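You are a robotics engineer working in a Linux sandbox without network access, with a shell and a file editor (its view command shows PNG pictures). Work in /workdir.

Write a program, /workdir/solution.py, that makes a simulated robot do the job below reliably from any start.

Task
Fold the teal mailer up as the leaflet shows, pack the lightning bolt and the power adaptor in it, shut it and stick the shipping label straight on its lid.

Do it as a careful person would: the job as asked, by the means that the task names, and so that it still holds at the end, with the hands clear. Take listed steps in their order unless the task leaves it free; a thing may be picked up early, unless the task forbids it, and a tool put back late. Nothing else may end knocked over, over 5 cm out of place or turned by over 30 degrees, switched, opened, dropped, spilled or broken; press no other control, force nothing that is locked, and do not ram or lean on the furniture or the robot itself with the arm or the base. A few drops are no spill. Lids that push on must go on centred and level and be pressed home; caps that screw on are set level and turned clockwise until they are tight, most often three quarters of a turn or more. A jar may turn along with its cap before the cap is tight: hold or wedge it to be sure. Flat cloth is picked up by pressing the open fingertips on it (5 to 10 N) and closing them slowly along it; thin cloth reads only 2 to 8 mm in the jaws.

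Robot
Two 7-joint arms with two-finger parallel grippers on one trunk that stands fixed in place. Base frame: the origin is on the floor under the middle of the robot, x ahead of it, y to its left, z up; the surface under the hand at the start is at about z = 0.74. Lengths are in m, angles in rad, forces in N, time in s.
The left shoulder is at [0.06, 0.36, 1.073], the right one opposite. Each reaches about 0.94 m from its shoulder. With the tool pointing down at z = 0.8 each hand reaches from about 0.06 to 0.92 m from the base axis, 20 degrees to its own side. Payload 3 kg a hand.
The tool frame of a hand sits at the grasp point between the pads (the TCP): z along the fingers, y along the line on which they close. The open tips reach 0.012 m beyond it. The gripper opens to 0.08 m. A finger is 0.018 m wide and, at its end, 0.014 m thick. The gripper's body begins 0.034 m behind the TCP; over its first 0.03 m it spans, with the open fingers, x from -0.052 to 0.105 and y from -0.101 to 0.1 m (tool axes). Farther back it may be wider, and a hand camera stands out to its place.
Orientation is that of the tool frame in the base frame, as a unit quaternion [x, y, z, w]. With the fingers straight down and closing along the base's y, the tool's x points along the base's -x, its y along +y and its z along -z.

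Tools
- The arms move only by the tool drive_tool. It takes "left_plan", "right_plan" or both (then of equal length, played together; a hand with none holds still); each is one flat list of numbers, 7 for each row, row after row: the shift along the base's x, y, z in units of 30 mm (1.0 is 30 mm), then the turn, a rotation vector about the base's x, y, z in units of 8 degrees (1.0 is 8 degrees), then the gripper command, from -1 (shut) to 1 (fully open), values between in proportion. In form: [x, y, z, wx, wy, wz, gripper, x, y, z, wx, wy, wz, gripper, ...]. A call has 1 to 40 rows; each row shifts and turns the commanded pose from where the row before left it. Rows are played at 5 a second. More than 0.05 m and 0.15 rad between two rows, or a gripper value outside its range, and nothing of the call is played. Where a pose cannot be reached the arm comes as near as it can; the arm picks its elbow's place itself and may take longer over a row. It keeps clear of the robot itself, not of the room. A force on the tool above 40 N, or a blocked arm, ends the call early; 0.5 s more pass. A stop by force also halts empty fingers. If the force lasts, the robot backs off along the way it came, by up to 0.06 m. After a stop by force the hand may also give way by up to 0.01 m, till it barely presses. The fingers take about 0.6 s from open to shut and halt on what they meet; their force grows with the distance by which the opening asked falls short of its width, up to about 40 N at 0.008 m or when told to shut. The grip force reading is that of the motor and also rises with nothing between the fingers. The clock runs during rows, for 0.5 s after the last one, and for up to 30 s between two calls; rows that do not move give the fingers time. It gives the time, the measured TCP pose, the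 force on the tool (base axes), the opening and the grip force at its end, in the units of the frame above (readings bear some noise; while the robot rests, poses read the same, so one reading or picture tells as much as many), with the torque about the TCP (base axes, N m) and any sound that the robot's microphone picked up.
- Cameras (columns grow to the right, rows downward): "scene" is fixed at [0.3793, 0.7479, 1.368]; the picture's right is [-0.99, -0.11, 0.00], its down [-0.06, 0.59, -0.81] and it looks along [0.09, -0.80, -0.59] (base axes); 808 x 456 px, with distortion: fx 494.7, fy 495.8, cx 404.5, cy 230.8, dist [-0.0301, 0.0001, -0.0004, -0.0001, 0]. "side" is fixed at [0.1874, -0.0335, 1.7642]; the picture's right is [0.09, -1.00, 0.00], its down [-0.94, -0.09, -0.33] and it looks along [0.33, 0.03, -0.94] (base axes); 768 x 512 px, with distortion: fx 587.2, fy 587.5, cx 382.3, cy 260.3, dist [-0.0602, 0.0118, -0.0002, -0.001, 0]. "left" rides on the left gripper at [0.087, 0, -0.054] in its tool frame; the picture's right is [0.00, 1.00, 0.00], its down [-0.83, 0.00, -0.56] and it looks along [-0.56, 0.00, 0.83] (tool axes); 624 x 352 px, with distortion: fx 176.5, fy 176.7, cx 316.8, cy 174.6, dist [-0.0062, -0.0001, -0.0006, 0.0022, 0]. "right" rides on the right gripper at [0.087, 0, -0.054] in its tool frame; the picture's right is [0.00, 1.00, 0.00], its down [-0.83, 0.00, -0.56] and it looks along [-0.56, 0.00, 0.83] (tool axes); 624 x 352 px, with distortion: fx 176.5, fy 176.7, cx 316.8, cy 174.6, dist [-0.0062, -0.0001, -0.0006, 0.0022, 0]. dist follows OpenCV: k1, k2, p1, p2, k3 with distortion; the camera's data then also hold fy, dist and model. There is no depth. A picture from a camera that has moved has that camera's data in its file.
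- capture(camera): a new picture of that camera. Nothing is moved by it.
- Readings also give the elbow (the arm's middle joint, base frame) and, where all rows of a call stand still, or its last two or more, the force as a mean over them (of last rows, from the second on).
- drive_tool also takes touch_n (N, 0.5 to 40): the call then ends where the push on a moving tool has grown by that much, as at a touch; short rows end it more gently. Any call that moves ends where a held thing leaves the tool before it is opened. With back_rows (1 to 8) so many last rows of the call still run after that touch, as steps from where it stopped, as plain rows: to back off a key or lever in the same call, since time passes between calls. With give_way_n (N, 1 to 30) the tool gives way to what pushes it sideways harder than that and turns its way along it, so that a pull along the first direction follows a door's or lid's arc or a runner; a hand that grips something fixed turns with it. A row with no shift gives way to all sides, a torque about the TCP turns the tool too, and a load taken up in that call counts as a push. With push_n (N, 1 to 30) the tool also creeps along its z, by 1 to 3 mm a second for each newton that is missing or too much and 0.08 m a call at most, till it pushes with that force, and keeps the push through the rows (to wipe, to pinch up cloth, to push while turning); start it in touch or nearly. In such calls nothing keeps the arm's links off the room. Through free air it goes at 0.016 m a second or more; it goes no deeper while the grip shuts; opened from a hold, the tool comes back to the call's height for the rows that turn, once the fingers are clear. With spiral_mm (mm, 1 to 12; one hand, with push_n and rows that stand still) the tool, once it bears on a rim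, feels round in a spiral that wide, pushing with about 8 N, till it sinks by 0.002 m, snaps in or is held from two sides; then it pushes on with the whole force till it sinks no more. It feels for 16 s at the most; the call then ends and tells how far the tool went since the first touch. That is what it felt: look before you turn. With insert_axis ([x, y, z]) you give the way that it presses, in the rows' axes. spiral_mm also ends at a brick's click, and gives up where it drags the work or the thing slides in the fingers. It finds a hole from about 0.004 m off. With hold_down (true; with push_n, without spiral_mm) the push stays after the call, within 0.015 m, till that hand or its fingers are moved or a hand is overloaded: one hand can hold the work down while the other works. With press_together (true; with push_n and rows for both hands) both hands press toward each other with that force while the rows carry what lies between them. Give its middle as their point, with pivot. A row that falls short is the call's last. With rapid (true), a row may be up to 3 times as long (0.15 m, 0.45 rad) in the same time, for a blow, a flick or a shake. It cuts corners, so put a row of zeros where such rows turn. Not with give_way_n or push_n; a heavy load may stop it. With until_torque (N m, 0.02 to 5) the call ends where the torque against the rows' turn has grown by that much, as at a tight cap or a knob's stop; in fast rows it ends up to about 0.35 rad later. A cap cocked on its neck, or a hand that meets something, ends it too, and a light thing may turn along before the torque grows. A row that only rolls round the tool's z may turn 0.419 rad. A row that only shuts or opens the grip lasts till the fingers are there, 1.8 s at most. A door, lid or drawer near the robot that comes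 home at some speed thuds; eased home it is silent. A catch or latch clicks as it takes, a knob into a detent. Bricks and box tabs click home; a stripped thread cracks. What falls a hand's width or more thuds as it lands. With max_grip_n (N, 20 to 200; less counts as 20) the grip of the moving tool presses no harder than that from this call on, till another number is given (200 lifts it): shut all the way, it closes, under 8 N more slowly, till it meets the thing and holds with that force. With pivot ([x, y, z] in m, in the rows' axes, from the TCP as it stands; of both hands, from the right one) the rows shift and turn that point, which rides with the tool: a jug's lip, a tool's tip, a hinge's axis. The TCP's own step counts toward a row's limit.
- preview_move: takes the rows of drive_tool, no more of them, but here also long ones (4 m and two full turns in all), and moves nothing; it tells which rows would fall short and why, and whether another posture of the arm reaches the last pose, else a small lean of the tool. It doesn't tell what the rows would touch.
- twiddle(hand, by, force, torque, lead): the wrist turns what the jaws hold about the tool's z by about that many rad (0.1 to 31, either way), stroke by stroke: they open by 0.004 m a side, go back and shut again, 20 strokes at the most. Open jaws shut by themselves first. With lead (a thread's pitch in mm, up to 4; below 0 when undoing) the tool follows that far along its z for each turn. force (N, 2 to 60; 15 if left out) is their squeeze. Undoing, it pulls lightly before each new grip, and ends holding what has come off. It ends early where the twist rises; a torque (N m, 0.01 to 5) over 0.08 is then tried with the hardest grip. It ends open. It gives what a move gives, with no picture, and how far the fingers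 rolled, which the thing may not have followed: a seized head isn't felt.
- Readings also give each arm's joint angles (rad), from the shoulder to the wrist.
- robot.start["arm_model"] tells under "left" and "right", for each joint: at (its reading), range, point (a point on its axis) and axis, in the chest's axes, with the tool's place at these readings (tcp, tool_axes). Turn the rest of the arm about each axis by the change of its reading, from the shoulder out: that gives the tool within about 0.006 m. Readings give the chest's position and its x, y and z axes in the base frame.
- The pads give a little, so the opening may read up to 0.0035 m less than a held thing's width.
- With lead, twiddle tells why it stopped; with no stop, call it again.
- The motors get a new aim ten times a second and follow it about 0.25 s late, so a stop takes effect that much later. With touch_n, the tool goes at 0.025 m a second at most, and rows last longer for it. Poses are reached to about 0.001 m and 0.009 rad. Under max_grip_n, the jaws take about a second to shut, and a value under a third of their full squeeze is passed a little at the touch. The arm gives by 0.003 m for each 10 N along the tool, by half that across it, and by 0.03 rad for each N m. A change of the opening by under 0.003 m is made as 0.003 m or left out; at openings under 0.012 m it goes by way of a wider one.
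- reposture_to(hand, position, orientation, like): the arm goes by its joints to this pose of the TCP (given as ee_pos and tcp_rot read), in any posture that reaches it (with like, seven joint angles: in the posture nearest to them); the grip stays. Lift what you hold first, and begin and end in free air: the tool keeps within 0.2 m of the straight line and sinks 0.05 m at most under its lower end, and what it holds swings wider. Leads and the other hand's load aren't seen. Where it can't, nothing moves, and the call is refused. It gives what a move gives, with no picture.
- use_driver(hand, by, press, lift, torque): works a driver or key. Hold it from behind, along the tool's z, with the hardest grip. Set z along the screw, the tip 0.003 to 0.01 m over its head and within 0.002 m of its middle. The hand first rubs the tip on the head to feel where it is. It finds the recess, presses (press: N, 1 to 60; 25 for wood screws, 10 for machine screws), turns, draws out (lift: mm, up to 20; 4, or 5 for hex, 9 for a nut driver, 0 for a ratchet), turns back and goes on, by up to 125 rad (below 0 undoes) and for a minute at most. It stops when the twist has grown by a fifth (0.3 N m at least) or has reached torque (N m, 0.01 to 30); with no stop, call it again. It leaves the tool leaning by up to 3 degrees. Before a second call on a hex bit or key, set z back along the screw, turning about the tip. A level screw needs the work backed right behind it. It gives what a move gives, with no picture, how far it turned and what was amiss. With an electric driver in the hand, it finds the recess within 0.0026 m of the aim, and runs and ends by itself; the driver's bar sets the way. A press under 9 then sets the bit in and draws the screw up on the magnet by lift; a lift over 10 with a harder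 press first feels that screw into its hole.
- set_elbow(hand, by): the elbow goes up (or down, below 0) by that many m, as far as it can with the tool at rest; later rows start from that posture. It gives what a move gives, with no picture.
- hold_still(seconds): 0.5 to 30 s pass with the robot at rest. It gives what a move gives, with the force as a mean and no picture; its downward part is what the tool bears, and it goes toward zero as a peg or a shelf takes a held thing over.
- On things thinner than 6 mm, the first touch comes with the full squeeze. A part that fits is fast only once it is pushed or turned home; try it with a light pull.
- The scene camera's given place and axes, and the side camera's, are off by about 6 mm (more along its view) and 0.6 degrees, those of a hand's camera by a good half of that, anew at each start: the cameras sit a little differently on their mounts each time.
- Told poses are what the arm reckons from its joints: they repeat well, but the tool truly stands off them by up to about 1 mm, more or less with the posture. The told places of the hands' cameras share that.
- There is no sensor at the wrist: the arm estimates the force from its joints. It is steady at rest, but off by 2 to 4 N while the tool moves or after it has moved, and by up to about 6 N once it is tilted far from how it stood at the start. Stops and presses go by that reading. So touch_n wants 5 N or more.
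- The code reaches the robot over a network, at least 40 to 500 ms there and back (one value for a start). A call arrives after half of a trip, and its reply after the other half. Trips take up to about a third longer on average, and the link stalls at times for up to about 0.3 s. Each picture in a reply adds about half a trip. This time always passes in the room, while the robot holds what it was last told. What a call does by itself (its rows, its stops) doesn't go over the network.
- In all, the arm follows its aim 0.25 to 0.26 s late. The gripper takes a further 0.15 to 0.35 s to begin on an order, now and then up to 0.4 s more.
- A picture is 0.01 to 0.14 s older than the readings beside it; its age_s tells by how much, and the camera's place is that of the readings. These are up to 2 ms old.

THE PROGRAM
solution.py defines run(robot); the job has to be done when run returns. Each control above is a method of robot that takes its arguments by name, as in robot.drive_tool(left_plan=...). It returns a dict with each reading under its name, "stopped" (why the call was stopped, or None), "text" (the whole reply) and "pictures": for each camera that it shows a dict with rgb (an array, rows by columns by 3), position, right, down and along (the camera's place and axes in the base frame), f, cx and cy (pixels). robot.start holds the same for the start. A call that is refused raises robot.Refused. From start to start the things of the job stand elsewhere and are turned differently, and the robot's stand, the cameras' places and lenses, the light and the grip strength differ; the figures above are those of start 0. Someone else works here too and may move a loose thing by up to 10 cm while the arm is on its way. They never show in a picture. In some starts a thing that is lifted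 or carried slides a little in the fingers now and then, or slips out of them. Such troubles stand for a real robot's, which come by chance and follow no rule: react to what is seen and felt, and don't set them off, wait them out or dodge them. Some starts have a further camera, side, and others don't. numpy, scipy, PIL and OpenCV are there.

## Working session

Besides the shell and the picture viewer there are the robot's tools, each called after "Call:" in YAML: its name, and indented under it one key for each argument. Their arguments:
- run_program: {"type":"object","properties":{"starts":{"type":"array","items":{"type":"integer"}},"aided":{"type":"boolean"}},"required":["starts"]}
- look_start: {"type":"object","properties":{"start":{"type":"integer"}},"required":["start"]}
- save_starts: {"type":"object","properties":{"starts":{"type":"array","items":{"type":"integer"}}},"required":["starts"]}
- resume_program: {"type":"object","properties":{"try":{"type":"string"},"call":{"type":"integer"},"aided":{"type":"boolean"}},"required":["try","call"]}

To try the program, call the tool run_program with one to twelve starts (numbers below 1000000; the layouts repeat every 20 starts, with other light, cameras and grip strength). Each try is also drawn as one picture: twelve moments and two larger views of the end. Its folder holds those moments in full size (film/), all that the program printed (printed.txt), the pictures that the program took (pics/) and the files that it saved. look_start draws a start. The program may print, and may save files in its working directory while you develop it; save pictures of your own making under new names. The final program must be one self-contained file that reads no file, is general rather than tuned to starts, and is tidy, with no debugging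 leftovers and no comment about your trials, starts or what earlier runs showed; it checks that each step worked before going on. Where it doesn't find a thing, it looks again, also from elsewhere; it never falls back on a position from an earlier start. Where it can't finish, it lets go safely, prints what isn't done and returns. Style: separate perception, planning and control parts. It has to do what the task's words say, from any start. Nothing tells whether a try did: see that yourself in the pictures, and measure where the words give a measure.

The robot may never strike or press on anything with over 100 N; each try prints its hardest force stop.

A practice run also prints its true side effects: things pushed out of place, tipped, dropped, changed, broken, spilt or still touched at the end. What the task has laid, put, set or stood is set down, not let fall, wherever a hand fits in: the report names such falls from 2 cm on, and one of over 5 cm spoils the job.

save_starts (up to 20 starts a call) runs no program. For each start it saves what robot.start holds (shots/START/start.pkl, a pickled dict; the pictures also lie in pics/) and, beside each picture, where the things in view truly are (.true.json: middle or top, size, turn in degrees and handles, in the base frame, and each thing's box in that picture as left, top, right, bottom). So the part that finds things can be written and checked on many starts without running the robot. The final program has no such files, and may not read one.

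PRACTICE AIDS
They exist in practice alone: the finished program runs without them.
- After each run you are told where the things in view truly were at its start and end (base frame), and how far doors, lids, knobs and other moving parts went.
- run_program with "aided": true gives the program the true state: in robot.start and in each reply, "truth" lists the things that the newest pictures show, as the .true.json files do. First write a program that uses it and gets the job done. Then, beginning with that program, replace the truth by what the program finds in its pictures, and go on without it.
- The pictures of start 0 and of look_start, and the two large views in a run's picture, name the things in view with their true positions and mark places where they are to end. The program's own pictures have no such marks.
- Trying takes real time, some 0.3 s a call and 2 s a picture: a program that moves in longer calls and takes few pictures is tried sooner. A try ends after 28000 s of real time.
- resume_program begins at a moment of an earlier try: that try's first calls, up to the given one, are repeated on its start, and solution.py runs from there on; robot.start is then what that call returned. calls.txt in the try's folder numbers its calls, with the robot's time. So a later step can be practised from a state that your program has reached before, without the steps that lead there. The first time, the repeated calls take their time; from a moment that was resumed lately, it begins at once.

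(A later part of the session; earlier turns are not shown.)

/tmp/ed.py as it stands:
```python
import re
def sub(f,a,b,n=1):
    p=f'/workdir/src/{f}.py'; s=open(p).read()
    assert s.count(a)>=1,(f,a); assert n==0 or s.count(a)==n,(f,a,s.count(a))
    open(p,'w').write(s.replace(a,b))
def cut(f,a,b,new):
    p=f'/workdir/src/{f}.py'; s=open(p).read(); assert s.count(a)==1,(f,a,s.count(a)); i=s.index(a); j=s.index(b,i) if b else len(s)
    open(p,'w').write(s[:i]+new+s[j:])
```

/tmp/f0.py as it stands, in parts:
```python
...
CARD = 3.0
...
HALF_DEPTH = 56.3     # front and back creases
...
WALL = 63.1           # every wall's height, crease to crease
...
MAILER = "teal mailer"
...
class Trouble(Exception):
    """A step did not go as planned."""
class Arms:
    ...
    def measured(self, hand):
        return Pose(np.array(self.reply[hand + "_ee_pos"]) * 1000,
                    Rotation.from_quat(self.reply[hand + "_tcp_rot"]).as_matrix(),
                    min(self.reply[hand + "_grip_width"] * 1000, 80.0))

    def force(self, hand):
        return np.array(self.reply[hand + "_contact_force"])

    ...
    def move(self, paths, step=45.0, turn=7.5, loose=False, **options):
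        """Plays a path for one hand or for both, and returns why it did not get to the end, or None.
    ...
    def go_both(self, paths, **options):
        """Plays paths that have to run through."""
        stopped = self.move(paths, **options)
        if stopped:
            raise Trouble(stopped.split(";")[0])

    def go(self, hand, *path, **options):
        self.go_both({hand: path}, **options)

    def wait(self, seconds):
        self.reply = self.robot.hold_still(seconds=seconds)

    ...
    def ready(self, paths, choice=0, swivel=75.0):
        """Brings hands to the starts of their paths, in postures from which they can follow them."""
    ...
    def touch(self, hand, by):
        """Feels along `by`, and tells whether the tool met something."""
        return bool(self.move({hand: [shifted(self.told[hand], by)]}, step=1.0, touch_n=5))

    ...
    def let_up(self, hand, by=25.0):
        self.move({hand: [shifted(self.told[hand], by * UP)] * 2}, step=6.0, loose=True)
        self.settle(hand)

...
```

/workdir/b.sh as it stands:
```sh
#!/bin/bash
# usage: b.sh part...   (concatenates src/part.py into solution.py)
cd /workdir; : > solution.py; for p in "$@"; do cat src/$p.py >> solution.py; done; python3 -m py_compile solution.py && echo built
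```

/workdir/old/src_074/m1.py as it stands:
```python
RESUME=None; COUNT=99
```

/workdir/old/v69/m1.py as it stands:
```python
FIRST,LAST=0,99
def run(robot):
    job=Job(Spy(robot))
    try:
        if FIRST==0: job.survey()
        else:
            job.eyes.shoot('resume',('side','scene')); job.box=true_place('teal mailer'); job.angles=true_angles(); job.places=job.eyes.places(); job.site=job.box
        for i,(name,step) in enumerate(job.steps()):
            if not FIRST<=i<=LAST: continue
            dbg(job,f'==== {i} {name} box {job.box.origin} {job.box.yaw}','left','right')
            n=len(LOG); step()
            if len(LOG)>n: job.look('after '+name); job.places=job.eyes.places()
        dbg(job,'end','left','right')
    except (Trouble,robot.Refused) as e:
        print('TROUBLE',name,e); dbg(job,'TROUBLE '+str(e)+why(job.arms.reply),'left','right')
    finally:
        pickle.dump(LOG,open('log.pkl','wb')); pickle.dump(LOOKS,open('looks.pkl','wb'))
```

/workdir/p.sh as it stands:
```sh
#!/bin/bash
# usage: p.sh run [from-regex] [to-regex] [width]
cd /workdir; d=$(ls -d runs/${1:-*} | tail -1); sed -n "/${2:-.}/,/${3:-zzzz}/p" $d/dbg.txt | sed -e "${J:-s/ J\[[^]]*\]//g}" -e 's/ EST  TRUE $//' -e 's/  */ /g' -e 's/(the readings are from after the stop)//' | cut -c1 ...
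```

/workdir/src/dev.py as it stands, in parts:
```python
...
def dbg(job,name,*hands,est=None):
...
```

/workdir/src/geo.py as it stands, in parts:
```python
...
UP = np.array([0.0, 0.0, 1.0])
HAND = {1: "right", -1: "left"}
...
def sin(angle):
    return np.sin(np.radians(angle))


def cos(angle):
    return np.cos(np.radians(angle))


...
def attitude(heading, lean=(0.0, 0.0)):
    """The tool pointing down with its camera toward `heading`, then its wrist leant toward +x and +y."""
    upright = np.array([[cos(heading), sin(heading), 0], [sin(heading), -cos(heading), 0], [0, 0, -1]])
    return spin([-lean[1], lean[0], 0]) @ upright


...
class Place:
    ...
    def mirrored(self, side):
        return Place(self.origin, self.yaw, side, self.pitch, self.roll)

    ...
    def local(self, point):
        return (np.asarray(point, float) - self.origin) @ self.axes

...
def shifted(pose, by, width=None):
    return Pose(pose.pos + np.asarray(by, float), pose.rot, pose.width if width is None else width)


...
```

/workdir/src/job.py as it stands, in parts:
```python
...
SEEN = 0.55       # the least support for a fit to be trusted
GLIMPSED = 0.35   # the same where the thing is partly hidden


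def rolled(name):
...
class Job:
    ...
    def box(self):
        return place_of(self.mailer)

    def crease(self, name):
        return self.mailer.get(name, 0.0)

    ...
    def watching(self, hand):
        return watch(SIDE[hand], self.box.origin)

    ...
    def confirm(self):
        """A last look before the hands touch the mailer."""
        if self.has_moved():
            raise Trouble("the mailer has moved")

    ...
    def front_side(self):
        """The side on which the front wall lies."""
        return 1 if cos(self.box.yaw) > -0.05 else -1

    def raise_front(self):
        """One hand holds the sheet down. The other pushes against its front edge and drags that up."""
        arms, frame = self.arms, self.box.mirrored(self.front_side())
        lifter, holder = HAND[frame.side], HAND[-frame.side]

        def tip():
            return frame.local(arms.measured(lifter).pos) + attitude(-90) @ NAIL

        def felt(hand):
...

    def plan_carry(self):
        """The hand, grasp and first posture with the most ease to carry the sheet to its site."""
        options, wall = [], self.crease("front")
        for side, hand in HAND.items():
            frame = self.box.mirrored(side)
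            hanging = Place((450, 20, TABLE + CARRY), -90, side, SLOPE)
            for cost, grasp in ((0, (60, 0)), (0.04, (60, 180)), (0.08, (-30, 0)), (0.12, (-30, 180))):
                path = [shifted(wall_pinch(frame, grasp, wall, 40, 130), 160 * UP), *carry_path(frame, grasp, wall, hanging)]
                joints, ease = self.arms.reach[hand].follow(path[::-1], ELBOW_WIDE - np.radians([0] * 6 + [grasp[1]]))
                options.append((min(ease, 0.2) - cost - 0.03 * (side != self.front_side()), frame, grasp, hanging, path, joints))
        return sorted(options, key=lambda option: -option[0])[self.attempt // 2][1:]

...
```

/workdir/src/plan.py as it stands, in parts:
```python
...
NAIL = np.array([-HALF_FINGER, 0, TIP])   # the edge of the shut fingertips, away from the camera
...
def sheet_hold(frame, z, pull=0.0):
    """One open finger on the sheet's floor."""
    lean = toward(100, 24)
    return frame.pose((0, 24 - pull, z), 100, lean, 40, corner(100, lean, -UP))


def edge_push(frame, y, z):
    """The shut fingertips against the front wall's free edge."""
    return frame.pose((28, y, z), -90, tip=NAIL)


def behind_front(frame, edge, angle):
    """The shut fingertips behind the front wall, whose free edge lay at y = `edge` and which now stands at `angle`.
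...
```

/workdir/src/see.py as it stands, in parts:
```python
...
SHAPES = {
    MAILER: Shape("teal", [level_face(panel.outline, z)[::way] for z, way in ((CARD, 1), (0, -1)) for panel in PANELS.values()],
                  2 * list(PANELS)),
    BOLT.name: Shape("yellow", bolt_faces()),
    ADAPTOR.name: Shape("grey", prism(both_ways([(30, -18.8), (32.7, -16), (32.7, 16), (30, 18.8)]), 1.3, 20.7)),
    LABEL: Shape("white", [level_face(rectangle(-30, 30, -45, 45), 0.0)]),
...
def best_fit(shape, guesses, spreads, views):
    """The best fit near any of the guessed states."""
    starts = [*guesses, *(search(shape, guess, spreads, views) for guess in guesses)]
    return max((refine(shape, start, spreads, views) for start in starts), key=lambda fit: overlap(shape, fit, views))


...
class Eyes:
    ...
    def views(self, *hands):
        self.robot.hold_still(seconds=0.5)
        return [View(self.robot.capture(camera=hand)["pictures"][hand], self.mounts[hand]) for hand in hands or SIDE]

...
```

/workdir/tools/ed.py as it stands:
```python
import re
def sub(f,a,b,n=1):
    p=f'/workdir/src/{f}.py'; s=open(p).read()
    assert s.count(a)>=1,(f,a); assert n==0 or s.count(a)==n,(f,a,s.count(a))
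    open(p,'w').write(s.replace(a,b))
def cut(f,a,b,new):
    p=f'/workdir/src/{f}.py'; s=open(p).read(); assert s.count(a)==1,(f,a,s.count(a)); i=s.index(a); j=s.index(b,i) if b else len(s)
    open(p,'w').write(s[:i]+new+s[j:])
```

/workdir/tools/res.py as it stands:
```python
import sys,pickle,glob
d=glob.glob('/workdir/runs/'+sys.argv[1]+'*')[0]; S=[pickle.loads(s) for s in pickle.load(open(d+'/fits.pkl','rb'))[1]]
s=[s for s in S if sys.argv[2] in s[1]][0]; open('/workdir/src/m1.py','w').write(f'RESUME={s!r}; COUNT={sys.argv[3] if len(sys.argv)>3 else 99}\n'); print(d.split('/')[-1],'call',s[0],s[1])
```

Call:
run_program:
  starts: [213,215,214]
  aided: true

```text
start 213: the program ran to its end; ended at 188 s after 108 calls; force stops 0; side effects: none; picture: runs/095_start213/film.png
truly, at the start (base frame, m): teal mailer middle [0.335, -0.046, 0.741], turned -76.0 degrees; lightning bolt middle [0.588, 0.245, 0.748], turned 178.0 degrees; teal mailer inside top [0.339, -0.045, 0.743], turned -76.0 degrees; power adaptor middle [0.417, 0.265, 0.751], turned 141.0 degrees; shipping label middle [0.457, -0.395, 0.815], turned -69.0 degrees; label feeder middle [0.492, -0.381, 0.777], turned -69.0 degrees; teal mailer right inner wall middle [0.38, -0.235, 0.741], turned to 0.0 degrees (shut 90.0, open 0.0); teal mailer right wall top middle [0.372, -0.202, 0.741], turned to 0.0 degrees (shut 90.0, open 0.0); teal mailer right back ear middle [0.446, -0.138, 0.741], turned to 0.0 degrees (shut 90.0, open 0.0); teal mailer left lid wing middle [0.48, 0.097, 0.741], turned to 0.0 degrees (shut 90.0, open 0.0); teal mailer right outer wall middle [0.364, -0.168, 0.741], turned to -0.0 degrees (shut 90.0, open 0.0); teal mailer right lid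 wing middle [0.529, -0.108, 0.741], turned to 0.0 degrees (shut 90.0, open 0.0); teal mailer left back ear middle [0.392, 0.086, 0.741], turned to 0.0 degrees (shut 90.0, open 0.0); teal mailer right front ear middle [0.278, -0.178, 0.741], turned to -0.0 degrees (shut 90.0, open 0.0); teal mailer left inner wall middle [0.289, 0.142, 0.741], turned to 0.0 degrees (shut 90.0, open 0.0); teal mailer tuck flap middle [0.585, 0.014, 0.741], turned to -0.0 degrees (shut 90.0, open 0.0)
truly, at the end (base frame, m): teal mailer middle [0.335, -0.047, 0.742], turned -76.0 degrees; lightning bolt middle [0.622, 0.4, 0.748], turned 180.0 degrees; teal mailer inside top [0.339, -0.046, 0.743], turned -76.0 degrees; power adaptor middle [0.661, 0.323, 0.751], turned 90.0 degrees; shipping label middle [0.457, -0.395, 0.815], turned -69.0 degrees; teal mailer right front ear middle [0.295, -0.176, 0.768], turned to 0.0 degrees (shut 90.0, open 0.0); teal mailer right inner wall middle [0.383, -0.236, 0.742], turned to -0.0 degrees (shut 90.0, open 0.0); teal mailer right wall top middle [0.374, -0.202, 0.742], turned to -0.0 degrees (shut 90.0, open 0.0); teal mailer left front ear middle [0.238, 0.047, 0.768], turned to 0.0 degrees (shut 90.0, open 0.0); teal mailer left inner wall middle [0.287, 0.141, 0.742], turned to 0.0 degrees (shut 90.0, open 0.0); teal mailer left wall top middle [0.296, 0.108, 0.742], turned to 0.0 degrees (shut 90.0, open 0.0); teal mailer right outer wall middle [0.366, -0.169, 0.742], turned to 0.0 degrees (shut 90.0, open 0.0); teal mailer left outer wall middle [0.304, 0.074, 0.742], turned to 0.0 degrees (shut 90.0, open 0.0); teal mailer left back ear middle [0.391, 0.085, 0.742], turned to 0.0 degrees (shut 90.0, open 0.0); teal mailer front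 wall middle [0.266, -0.065, 0.769], turned to 61.4 degrees (shut 90.0, open 0.0); teal mailer right back ear middle [0.447, -0.137, 0.742], turned to 0.0 degrees (shut 90.0, open 0.0)
truly, parts that move: teal mailer right inner wall turns from 90 (shut) to 0 (open) degrees: 0 at the start, 0 to 0 on the way, -0 at the end; teal mailer right wall top turns from 90 (shut) to 0 (open) degrees: 0 at the start, 0 to 0 on the way, -0 at the end; teal mailer right back ear turns from 90 (shut) to 0 (open) degrees: 0 at the start, 0 to 0 on the way, 0 at the end; teal mailer left lid wing turns from 90 (shut) to 0 (open) degrees: 0 at the start, 0 to 0 on the way, 0 at the end; teal mailer right outer wall turns from 90 (shut) to 0 (open) degrees: -0 at the start, -0 to -0 on the way, 0 at the end; teal mailer right lid wing turns from 90 (shut) to 0 (open) degrees: 0 at the start, 0 to 0 on the way, 0 at the end; teal mailer left back ear turns from 90 (shut) to 0 (open) degrees: 0 at the start, 0 to 0 on the way, 0 at the end; teal mailer right front ear turns from 90 (shut) to 0 (open) degrees: -0 at the start, -0 to -0 on the way, 0 at the end
Trouble in making room: stopped in row 5 (left hand): the held thing left the tool

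start 215: the program ran to its end; ended at 139 s after 78 calls; force stops 0; side effects: none; picture: runs/095_start215/film.png
truly, at the start (base frame, m): teal mailer middle [0.54, 0.118, 0.741], turned -104.0 degrees; lightning bolt middle [0.76, 0.286, 0.748], turned 38.0 degrees; teal mailer inside top [0.544, 0.117, 0.743], turned -104.0 degrees; power adaptor middle [0.825, 0.162, 0.751], turned 57.0 degrees; shipping label middle [0.676, -0.284, 0.815], turned -84.0 degrees; teal mailer left front ear middle [0.485, 0.251, 0.741], turned to -0.0 degrees (shut 90.0, open 0.0); teal mailer left wall top middle [0.58, 0.273, 0.741], turned to 0.0 degrees (shut 90.0, open 0.0); teal mailer left outer wall middle [0.571, 0.24, 0.741], turned to -0.0 degrees (shut 90.0, open 0.0); teal mailer left inner wall middle [0.588, 0.306, 0.741], turned to 0.0 degrees (shut 90.0, open 0.0); teal mailer front wall middle [0.455, 0.14, 0.741], turned to 0.0 degrees (shut 90.0, open 0.0); teal mailer left back ear middle [0.653, 0.208, 0.741], turned to 0.0 degrees (shut 90.0, open 0.0); label feeder middle [0.713, -0.28, 0.777], turned -84.0 degrees; teal mailer back wall middle [0.626, 0.097, 0.741], turned to -0.0 degrees (shut 90.0, open 0.0); teal mailer left lid wing middle [0.736, 0.177, 0.741], turned to 0.0 degrees (shut 90.0, open 0.0); teal mailer right front ear middle [0.428, 0.028, 0.741], turned to -0.0 degrees (shut 90.0, open 0.0); teal mailer right outer wall middle [0.509, -0.003, 0.741], turned to -0.0 degrees (shut 90.0, open 0.0)
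truly, at the end (base frame, m): teal mailer middle [0.533, 0.122, 0.742], turned -105.0 degrees; lightning bolt middle [0.76, 0.286, 0.748], turned 38.0 degrees; teal mailer inside top [0.537, 0.121, 0.743], turned -105.0 degrees; power adaptor middle [0.699, 0.362, 0.751], turned 134.0 degrees; shipping label middle [0.676, -0.284, 0.815], turned -84.0 degrees; teal mailer left front ear middle [0.495, 0.251, 0.769], turned to 0.0 degrees (shut 90.0, open 0.0); teal mailer left wall top middle [0.574, 0.276, 0.742], turned to -0.0 degrees (shut 90.0, open 0.0); teal mailer right front ear middle [0.436, 0.029, 0.769], turned to -0.0 degrees (shut 90.0, open 0.0); teal mailer left inner wall middle [0.583, 0.309, 0.742], turned to -0.0 degrees (shut 90.0, open 0.0); teal mailer right inner wall middle [0.482, -0.066, 0.742], turned to -0.0 degrees (shut 90.0, open 0.0); teal mailer right wall top middle [0.491, -0.033, 0.742], turned to -0.0 degrees (shut 90.0, open 0.0); teal mailer left outer wall middle [0.565, 0.242, 0.742], turned to 0.0 degrees (shut 90.0, open 0.0); teal mailer right back ear middle [0.587, -0.012, 0.742], turned to 0.0 degrees (shut 90.0, open 0.0); teal mailer right outer wall middle [0.5, 0.001, 0.742], turned to 0.1 degrees (shut 90.0, open 0.0); teal mailer front wall middle [0.465, 0.14, 0.77], turned to 64.2 degrees (shut 90.0, open 0.0); teal mailer right lid wing middle [0.674, -0.025, 0.742], turned to 0.0 degrees (shut 90.0, open 0.0)
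truly, parts that move: teal mailer left front ear turns from 90 (shut) to 0 (open) degrees: -0 at the start, -0 to -0 on the way, 0 at the end; teal mailer left wall top turns from 90 (shut) to 0 (open) degrees: 0 at the start, 0 to 0 on the way, -0 at the end; teal mailer left outer wall turns from 90 (shut) to 0 (open) degrees: -0 at the start, -0 to 0.1 on the way, 0 at the end; teal mailer left inner wall turns from 90 (shut) to 0 (open) degrees: 0 at the start, 0 to 0 on the way, -0 at the end; teal mailer front wall turns from 90 (shut) to 0 (open) degrees: 0 at the start, 0 to 114.9 on the way, 64.2 at the end; teal mailer left back ear turns from 90 (shut) to 0 (open) degrees: 0 at the start, 0 to 0 on the way, 0 at the end; teal mailer back wall turns from 90 (shut) to 0 (open) degrees: -0 at the start, -0 to -0 on the way, 0 at the end; teal mailer left lid wing turns from 90 (shut) to 0 (open) degrees: 0 at the start, 0 to 0 on the way, 0 at the end

start 214: the program ran to its end; ended at 180 s after 105 calls; force stops 0; side effects: none; picture: runs/095_start214/film.png
truly, at the start (base frame, m): teal mailer middle [0.344, -0.038, 0.741], turned -87.0 degrees; lightning bolt middle [0.399, 0.246, 0.748], turned 169.0 degrees; teal mailer inside top [0.348, -0.038, 0.743], turned -87.0 degrees; power adaptor middle [0.559, 0.179, 0.751], turned -84.0 degrees; shipping label middle [0.541, -0.337, 0.815], turned -114.0 degrees; label feeder middle [0.576, -0.353, 0.777], turned -114.0 degrees; teal mailer right lid wing middle [0.524, -0.135, 0.741], turned to 0.0 degrees (shut 90.0, open 0.0); teal mailer right back ear middle [0.436, -0.149, 0.741], turned to 0.0 degrees (shut 90.0, open 0.0); teal mailer left lid wing middle [0.513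, 0.076, 0.741], turned to 0.0 degrees (shut 90.0, open 0.0); teal mailer left back ear middle [0.425, 0.081, 0.741], turned to 0.0 degrees (shut 90.0, open 0.0); teal mailer right inner wall middle [0.354, -0.232, 0.741], turned to 0.0 degrees (shut 90.0, open 0.0); teal mailer right wall top middle [0.352, -0.198, 0.741], turned to 0.0 degrees (shut 90.0, open 0.0); teal mailer left inner wall middle [0.334, 0.156, 0.741], turned to 0.0 degrees (shut 90.0, open 0.0); teal mailer left wall top middle [0.336, 0.121, 0.741], turned to 0.0 degrees (shut 90.0, open 0.0); mailer leaflet middle [0.826, -0.072, 0.873], turned -90.0 degrees; teal mailer right outer wall middle [0.35, -0.163, 0.741], turned to -0.0 degrees (shut 90.0, open 0.0)
truly, at the end (base frame, m): teal mailer middle [0.344, -0.038, 0.742], turned -87.0 degrees; lightning bolt middle [0.659, 0.298, 0.748], turned 90.0 degrees; teal mailer inside top [0.348, -0.038, 0.743], turned -87.0 degrees; power adaptor middle [0.658, 0.199, 0.751], turned -1.0 degrees; shipping label middle [0.541, -0.337, 0.815], turned -114.0 degrees; teal mailer right front ear middle [0.279, -0.157, 0.768], turned to 0.0 degrees (shut 90.0, open 0.0); teal mailer left front ear middle [0.267, 0.073, 0.768], turned to 0.0 degrees (shut 90.0, open 0.0); teal mailer right inner wall middle [0.355, -0.232, 0.742], turned to -0.0 degrees (shut 90.0, open 0.0); teal mailer left inner wall middle [0.333, 0.156, 0.742], turned to -0.0 degrees (shut 90.0, open 0.0); teal mailer right wall top middle [0.353, -0.198, 0.742], turned to -0.0 degrees (shut 90.0, open 0.0); teal mailer left wall top middle [0.335, 0.121, 0.742], turned to -0.0 degrees (shut 90.0, open 0.0); teal mailer left outer wall middle [0.337, 0.087, 0.742], turned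 to 0.0 degrees (shut 90.0, open 0.0); teal mailer right outer wall middle [0.351, -0.163, 0.742], turned to 0.0 degrees (shut 90.0, open 0.0); teal mailer left back ear middle [0.424, 0.081, 0.742], turned to 0.0 degrees (shut 90.0, open 0.0); teal mailer right back ear middle [0.437, -0.148, 0.742], turned to 0.0 degrees (shut 90.0, open 0.0); teal mailer front wall middle [0.272, -0.042, 0.769], turned to 61.0 degrees (shut 90.0, open 0.0)
truly, parts that move: teal mailer right lid wing turns from 90 (shut) to 0 (open) degrees: 0 at the start, 0 to 0 on the way, -0 at the end; teal mailer right back ear turns from 90 (shut) to 0 (open) degrees: 0 at the start, 0 to 0 on the way, 0 at the end; teal mailer left lid wing turns from 90 (shut) to 0 (open) degrees: 0 at the start, 0 to 0 on the way, 0 at the end; teal mailer left back ear turns from 90 (shut) to 0 (open) degrees: 0 at the start, 0 to 0 on the way, 0 at the end; teal mailer right inner wall turns from 90 (shut) to 0 (open) degrees: 0 at the start, 0 to 0 on the way, -0 at the end; teal mailer right wall top turns from 90 (shut) to 0 (open) degrees: 0 at the start, 0 to 0 on the way, -0 at the end; teal mailer left inner wall turns from 90 (shut) to 0 (open) degrees: 0 at the start, 0 to 0 on the way, -0 at the end; teal mailer left wall top turns from 90 (shut) to 0 (open) degrees: 0 at the start, 0 to 0 on the way, -0 at the end
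Trouble in making room: stopped in row 4 (left hand): the held thing left the tool
```

```bash
cd /workdir; for s in 213 215 214; do ./p.sh "095_start$s" 'raising the front' zzz 175 | sed 's/ EST.*//' ; done
```

```text
122 #81 ==== raising the front wall 0:
137 #88 confirm: sup 0.85 at(336,-46,-77) err(0.8,-0.1,-0.5)
148 #93 in: r[ 28.6 -129.7 12.4] w0.0 F[ -0.3 -10.5 4.5] l[ 1. 18.2 16.9] w40.1 F[ 0.2 5.7 12.7] box[ 2. -1. 1.] -76/0 
152 #94 top: r[ 27.1 -105. 59.7] w0.0 F[ 2.4 -1.4 1.8] l[ 1.2 18.7 16.9] w40.0 F[ 1. 6.7 12.7] box[ 2. -0. 1.] -76/0 f=4
158 #97 in: r[ 28.2 -129.4 12.4] w0.0 F[ 1.5 -11.9 1.7] l[ 0.8 20.3 16.7] w40.1 F[-3.6 6. 19.9] box[ 2. -1. 1.] -76/0 f=4
161 #98 top: r[ 27.8 -106.9 58.9] w0.0 F[ 2.2 -6. 0.3] l[ 0.9 20.4 16.7] w40.1 F[-4.1 5.9 20.4] box[ 2. -1. 1.] -76/0 f=51
171 #101 over: r[ 27. -52.3 61.6] w0.0 F[ 0.5 -3.4 3.3] l[ 1. 20.3 16.7] w40.1 F[-3. 5.7 20.1] box[ 2. -1. 1.] -76/0 f=110
186 #109 look: sup 1.00 at(336,-46,-76) err(1.2,0.8,0.5)
186 #109 end: l[-180.2 45.8 329.2] w0.0 F[-0.4 2.1 0.2] r[177.8 -46.2 329.2] w0.0 F[ 2.5 -1.5 1.9] box[ 0. -1. 2.] -76/0 f=61
54 #39 ==== raising the front wall 0:
61 #44 confirm: sup 0.93 at(540,118,-105) err(0.0,-0.1,-0.5)
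72 #49 in: l[ -27.3 -128.2 12.8] w0.0 F[-0.8 -8.6 1.4] r[-0.9 19. 17.4] w40.3 F[ 3. 2.7 14.1] box[-0. 1. 1.] -104/0 
73 #50 in: l[ -27.3 -128.1 12.9] w0.0 F[ -1.5 -12.8 2.9] r[-1. 19. 17.4] w40.3 F[ 2.4 5.4 15.3] box[-0. 1. 1.] -104/0 
76 #51 top: l[ -26.7 -102.8 59.2] w0.0 F[0.6 0.4 0.1] r[-1.1 19.2 17.4] w40.2 F[ 1.5 6.7 14.9] box[-0. 1. 1.] -105/0 f=14
83 #54 in: l[ -26.9 -128.2 12.5] w0.0 F[-1.9 -6.3 3.1] r[-0.9 20.5 17.6] w40.0 F[ 4.2 5.4 17.6] box[-1. -2. 1.] -105/0 f=14
84 #55 in: l[ -27.1 -126.9 12.9] w0.0 F[ -3.3 -12.5 4.8] r[-1.2 20.9 17.5] w40.4 F[ 3.1 6.6 16.9] box[-1. -1. 1.] -105/0 f=15
87 #56 top: l[ -26.5 -102.7 59.1] w0.0 F[-0.2 -4.5 -1.9] r[-1.3 20.9 17.5] w40.3 F[ 3.2 7.2 17. ] box[-1. -1. 1.] -105/0 f=56
94 #59 in: l[ -26.3 -127.1 14. ] w0.0 F[-0.9 -6.9 3.6] r[-1. 20. 17.2] w40.2 F[ 4.5 4.4 16.6] box[-1. -4. 1.] -105/0 f=25
95 #60 in: l[ -26.6 -125.6 14.5] w0.0 F[ -1.7 -11.3 5.3] r[-0.8 20.6 17.5] w40.0 F[ 3.5 7.5 15.6] box[-2. -2. 1.] -105/0 f=25
98 #61 top: l[ -26.5 -101. 60.6] w0.0 F[-1. -1.4 0.8] r[-0.9 20.5 17.5] w40.0 F[ 4.5 6.9 16.5] box[-2. -2. 1.] -105/0 f=59
105 #64 in: l[ -26.4 -128. 13.6] w0.0 F[ -2. -11.8 4.4] r[-0.8 19.9 17.2] w40.2 F[ 3.9 5.6 17.2] box[-2. -5. 1.] -105/0 f=28
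108 #65 top: l[ -26. -103.2 59.4] w0.0 F[ 2.2 -3.3 -1.9] r[-0.8 19.9 17.2] w40.2 F[ 3.8 5. 17.4] box[-2. -5. 1.] -105/0 f=60
115 #68 in: l[ -26.4 -128.9 14.5] w0.0 F[ -2.2 -13.4 6.8] r[-0.9 20.2 17.4] w40.3 F[ 2.8 2.5 17.5] box[-2. -7. 1.] -105/0 f=30
118 #69 top: l[ -26.3 -106. 60.5] w0.0 F[-2.2 -5.2 1.2] r[-1. 20.2 17.4] w40.3 F[ 5.4 2.4 18.4] box[-2. -7. 1.] -105/0 f=59
128 #72 over: l[-26.8 -53.3 62.3] w0.0 F[ 0.2 -0.6 1.4] r[-1.2 20.2 17.4] w40.3 F[ 3.9 2.4 17.6] box[-2. -7. 1.] -105/0 f=115
137 #79 look: sup 1.00 at(532,121,-105) err(-0.7,-0.5,-0.1)
137 #79 end: l[-175.2 -42.3 331.3] w0.0 F[-1.2 1.8 0.9] r[180.1 56.4 330.2] w0.0 F[ 0.6 0.5 -1.2] box[-1. 1. 2.] -105/0 f=64
122 #81 ==== raising the front wall 0:
138 #88 confirm: sup 0.79 at(343,-38,-87) err(-1.4,-0.2,-0.1)
149 #93 in: r[ 28.2 -127.7 13.4] w0.0 F[ 1.7 -4.5 1.1] l[ 1.5 21.3 17.3] w39.8 F[-0.8 5.7 21.6] box[-1. 0. 1.] -87/0 
150 #94 in: r[ 28.4 -127.3 13.4] w0.0 F[ 0.2 -14.1 2.4] l[ 1.5 21.4 17.3] w39.8 F[-0.4 6.2 21.1] box[-1. 0. 1.] -87/0 
153 #95 top: r[ 28.9 -105. 61.5] w0.0 F[ 1.5 -11.1 5.5] l[ 1.8 21.8 17.3] w39.8 F[ 0.1 7.2 20.6] box[-1. 0. 1.] -87/0 f=48
163 #98 over: r[ 27.7 -50.8 61.8] w0.0 F[-1.7 -5.1 1. ] l[ 1.7 21.7 17.3] w39.8 F[ 0.1 6.7 21. ] box[-1. 0. 1.] -87/0 f=110
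178 #106 look: sup 1.00 at(344,-39,-87) err(-0.3,-0.6,0.0)
178 #106 end: l[-183.3 10.2 330.3] w0.0 F[0.3 4.7 1.1] r[184.5 -9.9 330.3] w0.0 F[-0.4 -0.3 -0.6] box[-1. 0. 2.] -87/0 f=61
```

```bash
cd /workdir; python3 - <<'EOF'
exec(open('tools/ed.py').read())
cut('job','    def raise_front(self):','    def plan_carry','''    def drag_edge(self, frame, edge, floor, clearance):
        """Pushes the fingertips against the front edge, against the other hand's pull, and drags it up by friction.

        Returns whether they jammed, and the y at which the edge was felt."""
        arms, lifter, holder = self.arms, HAND[frame.side], HAND[-frame.side]

        def felt(hand):
            return (arms.force(hand) @ frame.axes)[1]

        y, z, pull = edge + 2.5, floor + clearance, 4.0
        paths = {lifter: [15.0, edge_push(frame, edge - 5, 12), edge_push(frame, edge - 5, 4),
                          1.0, edge_push(frame, edge - 5, z), 0.8, edge_push(frame, y, z)],
                 holder: [3.0, sheet_hold(frame, floor + CARD + 1), 1.0, sheet_hold(frame, floor - 6, pull)]}
        for _ in range(6):
            if arms.move(paths, step=0.8):
                return True, max(edge, self.nail(frame)[1])
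            dbg(self, 'in', lifter, holder)
            if -felt(lifter) > 10.5:
                break
            y += np.clip((12.5 + felt(lifter)) / 2, 0.8, 3.0)
            pull += np.clip((7 - felt(holder)) / 3, 0, 2)
            paths = {lifter: [edge_push(frame, y, z)], holder: [sheet_hold(frame, floor - 6, pull)]}
        edge = self.nail(frame)[1] + 1.0
        arc = [edge_push(frame, y + WALL * (1 - cos(angle)), z + WALL * sin(angle)) for angle in range(4, 49, 4)]
        return bool(arms.move({lifter: arc})), edge

    def nail(self, frame):
        """Where the edge of the fingertips that lift the front wall is."""
        return frame.local(self.arms.measured(HAND[frame.side]).pos) + attitude(-90) @ NAIL

    def loosen_front(self, frame, edge):
        """Bends the front wall until it stays far enough up for a finger to get under it. Returns the y of its edge."""
        arms, lifter, holder = self.arms, HAND[frame.side], HAND[-frame.side]
        arms.go_both({holder: [sheet_hold(frame, 20, -30)], lifter: [edge_push(frame, -90, 7)]})
        if not arms.touch(lifter, -9 * UP):
            raise Trouble("the sheet is not under the hand")
        floor, clearance = self.nail(frame)[2] - CARD, 0.3
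        arms.go(lifter, edge_push(frame, -90, 12), edge_push(frame, edge - 5, 12))
        arms.go(holder, sheet_hold(frame, 8))
        for _ in range(6):
            jammed, edge = self.drag_edge(frame, edge, floor, clearance)
            dbg(self, 'top', lifter, holder)
            arms.go(lifter, edge_push(frame, edge - 5, self.nail(frame)[2] + 2), step=15)
            guesses = [{**self.mailer, "front": angle} for angle in (3.0, 22.0)]
            fit = best_fit(SHAPES[MAILER], guesses, {"x": 4.0, "y": 4.0, "yaw": 1.5, "front": 8.0}, self.eyes.views())
            dbg(self, 'rest', est=(MAILER, fit))
            if fit["front"] > LOOSE:
                return edge
            arms.let_up(holder, 12)
            clearance += 0.4 if jammed else -0.3
        raise Trouble("the front edge does not come up")

    def raise_front(self):
        """One hand holds the sheet down. The other gets under the front wall and bends it over."""
        arms, frame = self.arms, self.box.mirrored(self.front_side())
        lifter, holder, edge = HAND[frame.side], HAND[-frame.side], -HALF_DEPTH - WALL
        ways = {holder: [sheet_hold(frame, 220, -60), sheet_hold(frame, 120, -30)],
                lifter: [edge_push(frame, -125, 220), edge_push(frame, -100, 120)]}
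        arms.ready({holder: [self.watching(holder), *ways[holder], sheet_hold(frame, 0)],
                    lifter: [self.watching(lifter), *ways[lifter], edge_push(frame, edge - 5, 0), behind_front(frame, edge, 110)]},
                   self.attempt // 2)
        arms.go_both(ways)
        self.confirm()
        if self.crease("front") < LOOSE:
            edge = self.loosen_front(frame, edge)
            if ABORT and self.attempt == 0: raise Trouble('abort')
        else:
            arms.go_both({holder: [sheet_hold(frame, 8), 2.0, sheet_hold(frame, -3)], lifter: [edge_push(frame, edge - 10, 60)]})
        arms.go(lifter, edge_push(frame, edge - 5, 7), *[behind_front(frame, edge, angle) for angle in range(20, 111, 5)], step=15)
        arms.wait(3)
        dbg(self, 'over', lifter, holder)
        arms.go(lifter, *[behind_front(frame, edge, angle) for angle in range(100, 54, -10)])
        arms.go_both({lifter: [shifted(arms.told[lifter], frame.axes @ (0, -10, 90)), edge_push(frame, -125, 220)],
                      holder: [sheet_hold(frame, 10), sheet_hold(frame, 140), sheet_hold(frame, 230, -60)]})

''')
sub('job','GLIMPSED = 0.35   # the same where the thing is partly hidden\n','GLIMPSED = 0.35   # the same where the thing is partly hidden\nLOOSE = 12.0      # the least angle of the front wall at which a finger gets under it\n')
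EOF
echo "RESUME=None; COUNT=4; ABORT=True" > src/m1.py; python3 tools/res.py 095_start213 'raising the front wall 0' 1; echo "ABORT=True" >> src/m1.py; ./b.sh geo card see plan ctl job dev m1
```

```text
095_start213 call 80 ==== raising the front wall 0
built
```

Call:
resume_program:
  try: "095_start213"
  call: 80
  aided: true

```text
start 213: the program ran to its end; ended at 217 s after 45 calls; force stops 0; side effects: none; picture: runs/096_start213/film.png
truly, at the start (base frame, m): teal mailer middle [0.335, -0.046, 0.741], turned -76.0 degrees; lightning bolt middle [0.588, 0.245, 0.748], turned 178.0 degrees; teal mailer inside top [0.339, -0.045, 0.743], turned -76.0 degrees; power adaptor middle [0.417, 0.265, 0.751], turned 141.0 degrees; shipping label middle [0.457, -0.395, 0.815], turned -69.0 degrees; label feeder middle [0.492, -0.381, 0.777], turned -69.0 degrees; teal mailer right inner wall middle [0.38, -0.235, 0.741], turned to 0.0 degrees (shut 90.0, open 0.0); teal mailer right wall top middle [0.372, -0.202, 0.741], turned to 0.0 degrees (shut 90.0, open 0.0); teal mailer right back ear middle [0.446, -0.138, 0.741], turned to 0.0 degrees (shut 90.0, open 0.0); teal mailer left lid wing middle [0.48, 0.097, 0.741], turned to 0.0 degrees (shut 90.0, open 0.0); teal mailer right outer wall middle [0.364, -0.168, 0.741], turned to -0.0 degrees (shut 90.0, open 0.0); teal mailer right lid wing middle [0.529, -0.108, 0.741], turned to 0.0 degrees (shut 90.0, open 0.0); teal mailer left back ear middle [0.392, 0.086, 0.741], turned to 0.0 degrees (shut 90.0, open 0.0); teal mailer right front ear middle [0.278, -0.178, 0.741], turned to -0.0 degrees (shut 90.0, open 0.0); teal mailer left inner wall middle [0.289, 0.142, 0.741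], turned to 0.0 degrees (shut 90.0, open 0.0); teal mailer tuck flap middle [0.585, 0.014, 0.741], turned to -0.0 degrees (shut 90.0, open 0.0)
truly, at the end (base frame, m): teal mailer middle [0.335, -0.045, 0.741], turned -76.0 degrees; lightning bolt middle [0.622, 0.4, 0.748], turned 180.0 degrees; teal mailer inside top [0.339, -0.044, 0.743], turned -76.0 degrees; power adaptor middle [0.661, 0.323, 0.751], turned 90.0 degrees; shipping label middle [0.457, -0.395, 0.815], turned -69.0 degrees; teal mailer right front ear middle [0.294, -0.174, 0.768], turned to 0.0 degrees (shut 90.0, open 0.0); teal mailer left front ear middle [0.238, 0.049, 0.768], turned to 0.0 degrees (shut 90.0, open 0.0); teal mailer left inner wall middle [0.288, 0.143, 0.742], turned to -0.0 degrees (shut 90.0, open 0.0); teal mailer left wall top middle [0.296, 0.11, 0.742], turned to -0.0 degrees (shut 90.0, open 0.0); teal mailer left outer wall middle [0.305, 0.076, 0.742], turned to 0.0 degrees (shut 90.0, open 0.0); teal mailer left back ear middle [0.391, 0.087, 0.742], turned to 0.0 degrees (shut 90.0, open 0.0); teal mailer right inner wall middle [0.382, -0.234, 0.742], turned to -0.0 degrees (shut 90.0, open 0.0); teal mailer right wall top middle [0.373, -0.201, 0.742], turned to -0.0 degrees (shut 90.0, open 0.0); teal mailer right outer wall middle [0.365, -0.167, 0.742], turned to 0.0 degrees (shut 90.0, open 0.0); teal mailer front wall middle [0.265, -0.063, 0.769], turned to 61.4 degrees (shut 90.0, open 0.0); teal mailer left lid wing middle [0.479, 0.099, 0.742], turned to 0.0 degrees (shut 90.0, open 0.0)
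truly, parts that move: teal mailer right inner wall turns from 90 (shut) to 0 (open) degrees: 0 at the start, 0 to 0 on the way, -0 at the end; teal mailer right wall top turns from 90 (shut) to 0 (open) degrees: 0 at the start, 0 to 0 on the way, -0 at the end; teal mailer right back ear turns from 90 (shut) to 0 (open) degrees: 0 at the start, 0 to 0 on the way, 0 at the end; teal mailer left lid wing turns from 90 (shut) to 0 (open) degrees: 0 at the start, 0 to 0 on the way, 0 at the end; teal mailer right outer wall turns from 90 (shut) to 0 (open) degrees: -0 at the start, -0 to 0.1 on the way, 0 at the end; teal mailer right lid wing turns from 90 (shut) to 0 (open) degrees: 0 at the start, 0 to 0 on the way, 0 at the end; teal mailer left back ear turns from 90 (shut) to 0 (open) degrees: 0 at the start, 0 to 0 on the way, 0 at the end; teal mailer right front ear turns from 90 (shut) to 0 (open) degrees: -0 at the start, -0 to -0 on the way, 0 at the end
Trouble in raising the front wall: abort
```

```bash
cd /workdir; J='s/zz//' ./p.sh '096*' . zzz 260 | sed 's/ l\[[^J]*J\[[^]]*\]//'
```

```text
123 #1 ==== raising the front wall 0:
137 #8 confirm: sup 0.87 at(336,-47,-76) err(0.8,-0.8,-0.3)
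148 #13 in: r[ 28. -130.1 12.4] w0.0 F[ -0.4 -12.5 4.4] J[ 1. 0.3 0.2 2.9 0.7 -0.1 0.2] box[ 2. -1. 1.] -76/0 
152 #14 top: r[ 28.6 -108.4 60. ] w0.0 F[ 4. -11.1 7.1] J[ 1.5 0.1 -0.4 2.9 0.3 0.1 0.5] box[ 2. -0. 1.] -76/0 f=47
152 #18 rest: sup 0.75 at(338,-47,-76) err(2.2,0.2,-0.2) EST f=18 TRUE f=19
152 #18 TROUBLE abort: r[ 27.1 -134.5 61.8] w0.0 F[1.8 0.4 1.6] J[ 1.5 0.1 -0.4 3. 0.3 0.1 0.6] box[ 2. -0. 1.] -76/0 f=19
172 #28 look: sup 1.00 at(335,-44,-76) err(1.3,1.0,0.2) EST f=18 TRUE f=19
172 #28 ==== raising the front wall 1:
188 #35 confirm: sup 0.77 at(335,-45,-76) err(0.6,-0.1,0.1) EST f=18 TRUE f=19
201 #38 over: r[ 27.5 -52.9 61.7] w0.0 F[ 2.2 -6.7 2.9] J[ 1.7 0.3 -0.7 2.9 0.2 -0.2 0.6] box[ 1. -1. 1.] -76/0 f=110
216 #46 look: sup 1.00 at(336,-44,-76) err(0.8,0.9,0.2) EST f=61 TRUE f=61
216 #46 end: r[178.8 -45.8 329.8] w0.0 F[ 2.6 -2. 0.8] J[-1.8 1.5 2.2 2.8 -0.8 1.3 -0.5] box[ 1. -1. 1.] -76/0 f=61
```

```bash
cd /workdir; python3 - <<'EOF'
exec(open('tools/ed.py').read())
sub('job',"            if ABORT and self.attempt == 0: raise Trouble('abort')\n","")
sub('job',"lifter: [edge_push(frame, edge - 10, 60)]","lifter: [edge_push(frame, edge - 5, 60)]")
EOF
echo "RESUME=None; COUNT=4" > src/m1.py; ./b.sh geo card see plan ctl job dev m1; cat runs/086_start210/printed.txt runs/084_start102/printed.txt | cut -c1-200
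```

```text
built
Trouble in packing the lightning bolt: a hand fell short of its pose
Trouble in packing the lightning bolt: a hand fell short of its pose
The mailer is folded, packed, shut and labelled.
Trouble in making room: stopped in row 2 (left hand): the arm was blocked (arm near the robot's body)
The mailer is folded, packed, shut and labelled.
```

Call:
run_program:
  starts: [210,102]
  aided: true

```text
start 210: the program ran to its end; ended at 124 s after 67 calls; force stops 0; side effects: none; picture: runs/097_start210/film.png
truly, at the start (base frame, m): teal mailer middle [0.324, 0.005, 0.741], turned -91.0 degrees; lightning bolt middle [0.31, 0.346, 0.748], turned -87.0 degrees; teal mailer inside top [0.328, 0.005, 0.743], turned -91.0 degrees; power adaptor middle [0.51, 0.253, 0.751], turned -113.0 degrees; shipping label middle [0.478, -0.296, 0.815], turned -114.0 degrees; label feeder middle [0.512, -0.311, 0.777], turned -114.0 degrees; mailer leaflet middle [0.776, -0.063, 0.873], turned -89.0 degrees; teal mailer right lid wing middle [0.497, -0.103, 0.741], turned to 0.0 degrees (shut 90.0, open 0.0); teal mailer tuck flap middle [0.581, 0.0, 0.741], turned to -0.0 degrees (shut 90.0, open 0.0); teal mailer left inner wall middle [0.328, 0.2, 0.741], turned to 0.0 degrees (shut 90.0, open 0.0); teal mailer right back ear middle [0.408, -0.111, 0.741], turned to 0.0 degrees (shut 90.0, open 0.0); teal mailer lid middle [0.498, 0.002, 0.741], turned to -0.0 degrees (shut 90.0, open 0.0); teal mailer left wall top middle [0.327, 0.165, 0.741], turned to 0.0 degrees (shut 90.0, open 0.0); teal mailer left back ear middle [0.413, 0.119, 0.741], turned to 0.0 degrees (shut 90.0, open 0.0); teal mailer left lid wing middle [0.501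, 0.107, 0.741], turned to 0.0 degrees (shut 90.0, open 0.0); teal mailer left outer wall middle [0.327, 0.13, 0.741], turned to -0.0 degrees (shut 90.0, open 0.0)
truly, at the end (base frame, m): teal mailer middle [0.324, 0.005, 0.741], turned -91.0 degrees; lightning bolt middle [0.31, 0.346, 0.748], turned -87.0 degrees; teal mailer inside top [0.328, 0.005, 0.743], turned -91.0 degrees; power adaptor middle [0.66, 0.282, 0.751], turned -90.0 degrees; shipping label middle [0.478, -0.296, 0.815], turned -114.0 degrees; teal mailer left front ear middle [0.255, 0.121, 0.768], turned to 0.0 degrees (shut 90.0, open 0.0); teal mailer right front ear middle [0.252, -0.109, 0.768], turned to 0.0 degrees (shut 90.0, open 0.0); teal mailer right inner wall middle [0.321, -0.189, 0.742], turned to -0.0 degrees (shut 90.0, open 0.0); teal mailer right wall top middle [0.322, -0.155, 0.742], turned to -0.0 degrees (shut 90.0, open 0.0); teal mailer left inner wall middle [0.327, 0.199, 0.742], turned to -0.0 degrees (shut 90.0, open 0.0); teal mailer left wall top middle [0.326, 0.165, 0.742], turned to -0.0 degrees (shut 90.0, open 0.0); teal mailer right outer wall middle [0.322, -0.12, 0.742], turned to 0.0 degrees (shut 90.0, open 0.0); teal mailer left outer wall middle [0.326, 0.13, 0.742], turned to 0.1 degrees (shut 90.0, open 0.0); teal mailer right back ear middle [0.409, -0.111, 0.742], turned to 0.0 degrees (shut 90.0, open 0.0); teal mailer left back ear middle [0.412, 0.119, 0.742], turned to 0.0 degrees (shut 90.0, open 0.0); teal mailer front wall middle [0.253, 0.006, 0.769], turned to 61.5 degrees (shut 90.0, open 0.0)
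truly, parts that move: teal mailer right lid wing turns from 90 (shut) to 0 (open) degrees: 0 at the start, 0 to 0 on the way, -0 at the end; teal mailer tuck flap turns from 90 (shut) to 0 (open) degrees: -0 at the start, -0 to -0 on the way, -0 at the end; teal mailer left inner wall turns from 90 (shut) to 0 (open) degrees: 0 at the start, 0 to 0 on the way, -0 at the end; teal mailer right back ear turns from 90 (shut) to 0 (open) degrees: 0 at the start, 0 to 0 on the way, 0 at the end; teal mailer lid turns from 90 (shut) to 0 (open) degrees: -0 at the start, -0 to -0 on the way, -0 at the end; teal mailer left wall top turns from 90 (shut) to 0 (open) degrees: 0 at the start, 0 to 0 on the way, -0 at the end; teal mailer left back ear turns from 90 (shut) to 0 (open) degrees: 0 at the start, 0 to 0 on the way, 0 at the end; teal mailer left lid wing turns from 90 (shut) to 0 (open) degrees: 0 at the start, 0 to 0 on the way, -0 at the end

start 102: the program ran to its end; ended at 204 s after 108 calls; force stops 0; side effects: none; picture: runs/097_start102/film.png
truly, at the start (base frame, m): teal mailer middle [0.487, -0.149, 0.741], turned 17.0 degrees; lightning bolt middle [0.503, 0.276, 0.748], turned 108.0 degrees; teal mailer inside top [0.486, -0.145, 0.743], turned 17.0 degrees; power adaptor middle [0.32, 0.276, 0.751], turned -129.0 degrees; shipping label middle [0.508, -0.395, 0.815], turned -90.0 degrees; label feeder middle [0.546, -0.395, 0.777], turned -90.0 degrees; teal mailer front wall middle [0.513, -0.233, 0.741], turned to 0.0 degrees (shut 90.0, open 0.0); teal mailer left front ear middle [0.402, -0.266, 0.741], turned to -0.0 degrees (shut 90.0, open 0.0); teal mailer right front ear middle [0.622, -0.198, 0.741],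 turned to -0.0 degrees (shut 90.0, open 0.0); teal mailer left outer wall middle [0.367, -0.186, 0.741], turned to -0.0 degrees (shut 90.0, open 0.0); teal mailer left wall top middle [0.334, -0.196, 0.741], turned to 0.0 degrees (shut 90.0, open 0.0); teal mailer left inner wall middle [0.301, -0.206, 0.741], turned to 0.0 degrees (shut 90.0, open 0.0); teal mailer right outer wall middle [0.607, -0.113, 0.741], turned to -0.0 degrees (shut 90.0, open 0.0); teal mailer right lid wing middle [0.537, 0.049, 0.741], turned to 0.0 degrees (shut 90.0, open 0.0); mailer leaflet middle [0.829, -0.05, 0.873], turned -90.0 degrees; teal mailer back wall middle [0.461, -0.065, 0.741], turned to -0.0 degrees (shut 90.0, open 0.0)
truly, at the end (base frame, m): teal mailer middle [0.492, -0.096, 0.742], turned 18.0 degrees; lightning bolt middle [0.659, 0.317, 0.748], turned 90.0 degrees; teal mailer inside top [0.491, -0.092, 0.743], turned 18.0 degrees; power adaptor middle [0.675, 0.219, 0.751], turned 0.0 degrees; shipping label middle [0.508, -0.395, 0.815], turned -90.0 degrees; label feeder middle [0.546, -0.395, 0.777], turned -90.0 degrees; teal mailer front wall middle [0.514, -0.163, 0.769], turned to 62.7 degrees (shut 90.0, open 0.0); teal mailer left front ear middle [0.405, -0.198, 0.768], turned to 0.0 degrees (shut 90.0, open 0.0); teal mailer right lid wing middle [0.538, 0.103, 0.742], turned to 0.0 degrees (shut 90.0, open 0.0); teal mailer lid middle [0.438, 0.07, 0.742], turned to -0.0 degrees (shut 90.0, open 0.0); teal mailer tuck flap middle [0.412, 0.149, 0.741], turned to -0.0 degrees (shut 90.0, open 0.0); teal mailer back wall middle [0.465, -0.012, 0.742], turned to 0.0 degrees (shut 90.0, open 0.0); teal mailer right back ear middle [0.574, 0.023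, 0.742], turned to 0.0 degrees (shut 90.0, open 0.0); teal mailer right front ear middle [0.624, -0.127, 0.768], turned to 0.0 degrees (shut 90.0, open 0.0); teal mailer left lid wing middle [0.338, 0.037, 0.742], turned to 0.0 degrees (shut 90.0, open 0.0); teal mailer left outer wall middle [0.374, -0.135, 0.742], turned to 0.0 degrees (shut 90.0, open 0.0)
truly, parts that move: teal mailer front wall turns from 90 (shut) to 0 (open) degrees: 0 at the start, 0 to 111.7 on the way, 62.7 at the end; teal mailer left front ear turns from 90 (shut) to 0 (open) degrees: -0 at the start, -0 to -0 on the way, 0 at the end; teal mailer right front ear turns from 90 (shut) to 0 (open) degrees: -0 at the start, -0 to -0 on the way, 0 at the end; teal mailer left outer wall turns from 90 (shut) to 0 (open) degrees: -0 at the start, -0 to -0 on the way, 0 at the end; teal mailer left wall top turns from 90 (shut) to 0 (open) degrees: 0 at the start, 0 to 0 on the way, -0 at the end; teal mailer left inner wall turns from 90 (shut) to 0 (open) degrees: 0 at the start, 0 to 0 on the way, 0 at the end; teal mailer right outer wall turns from 90 (shut) to 0 (open) degrees: -0 at the start, -0 to -0 on the way, 0 at the end; teal mailer right lid wing turns from 90 (shut) to 0 (open) degrees: 0 at the start, 0 to 0 on the way, 0 at the end
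```

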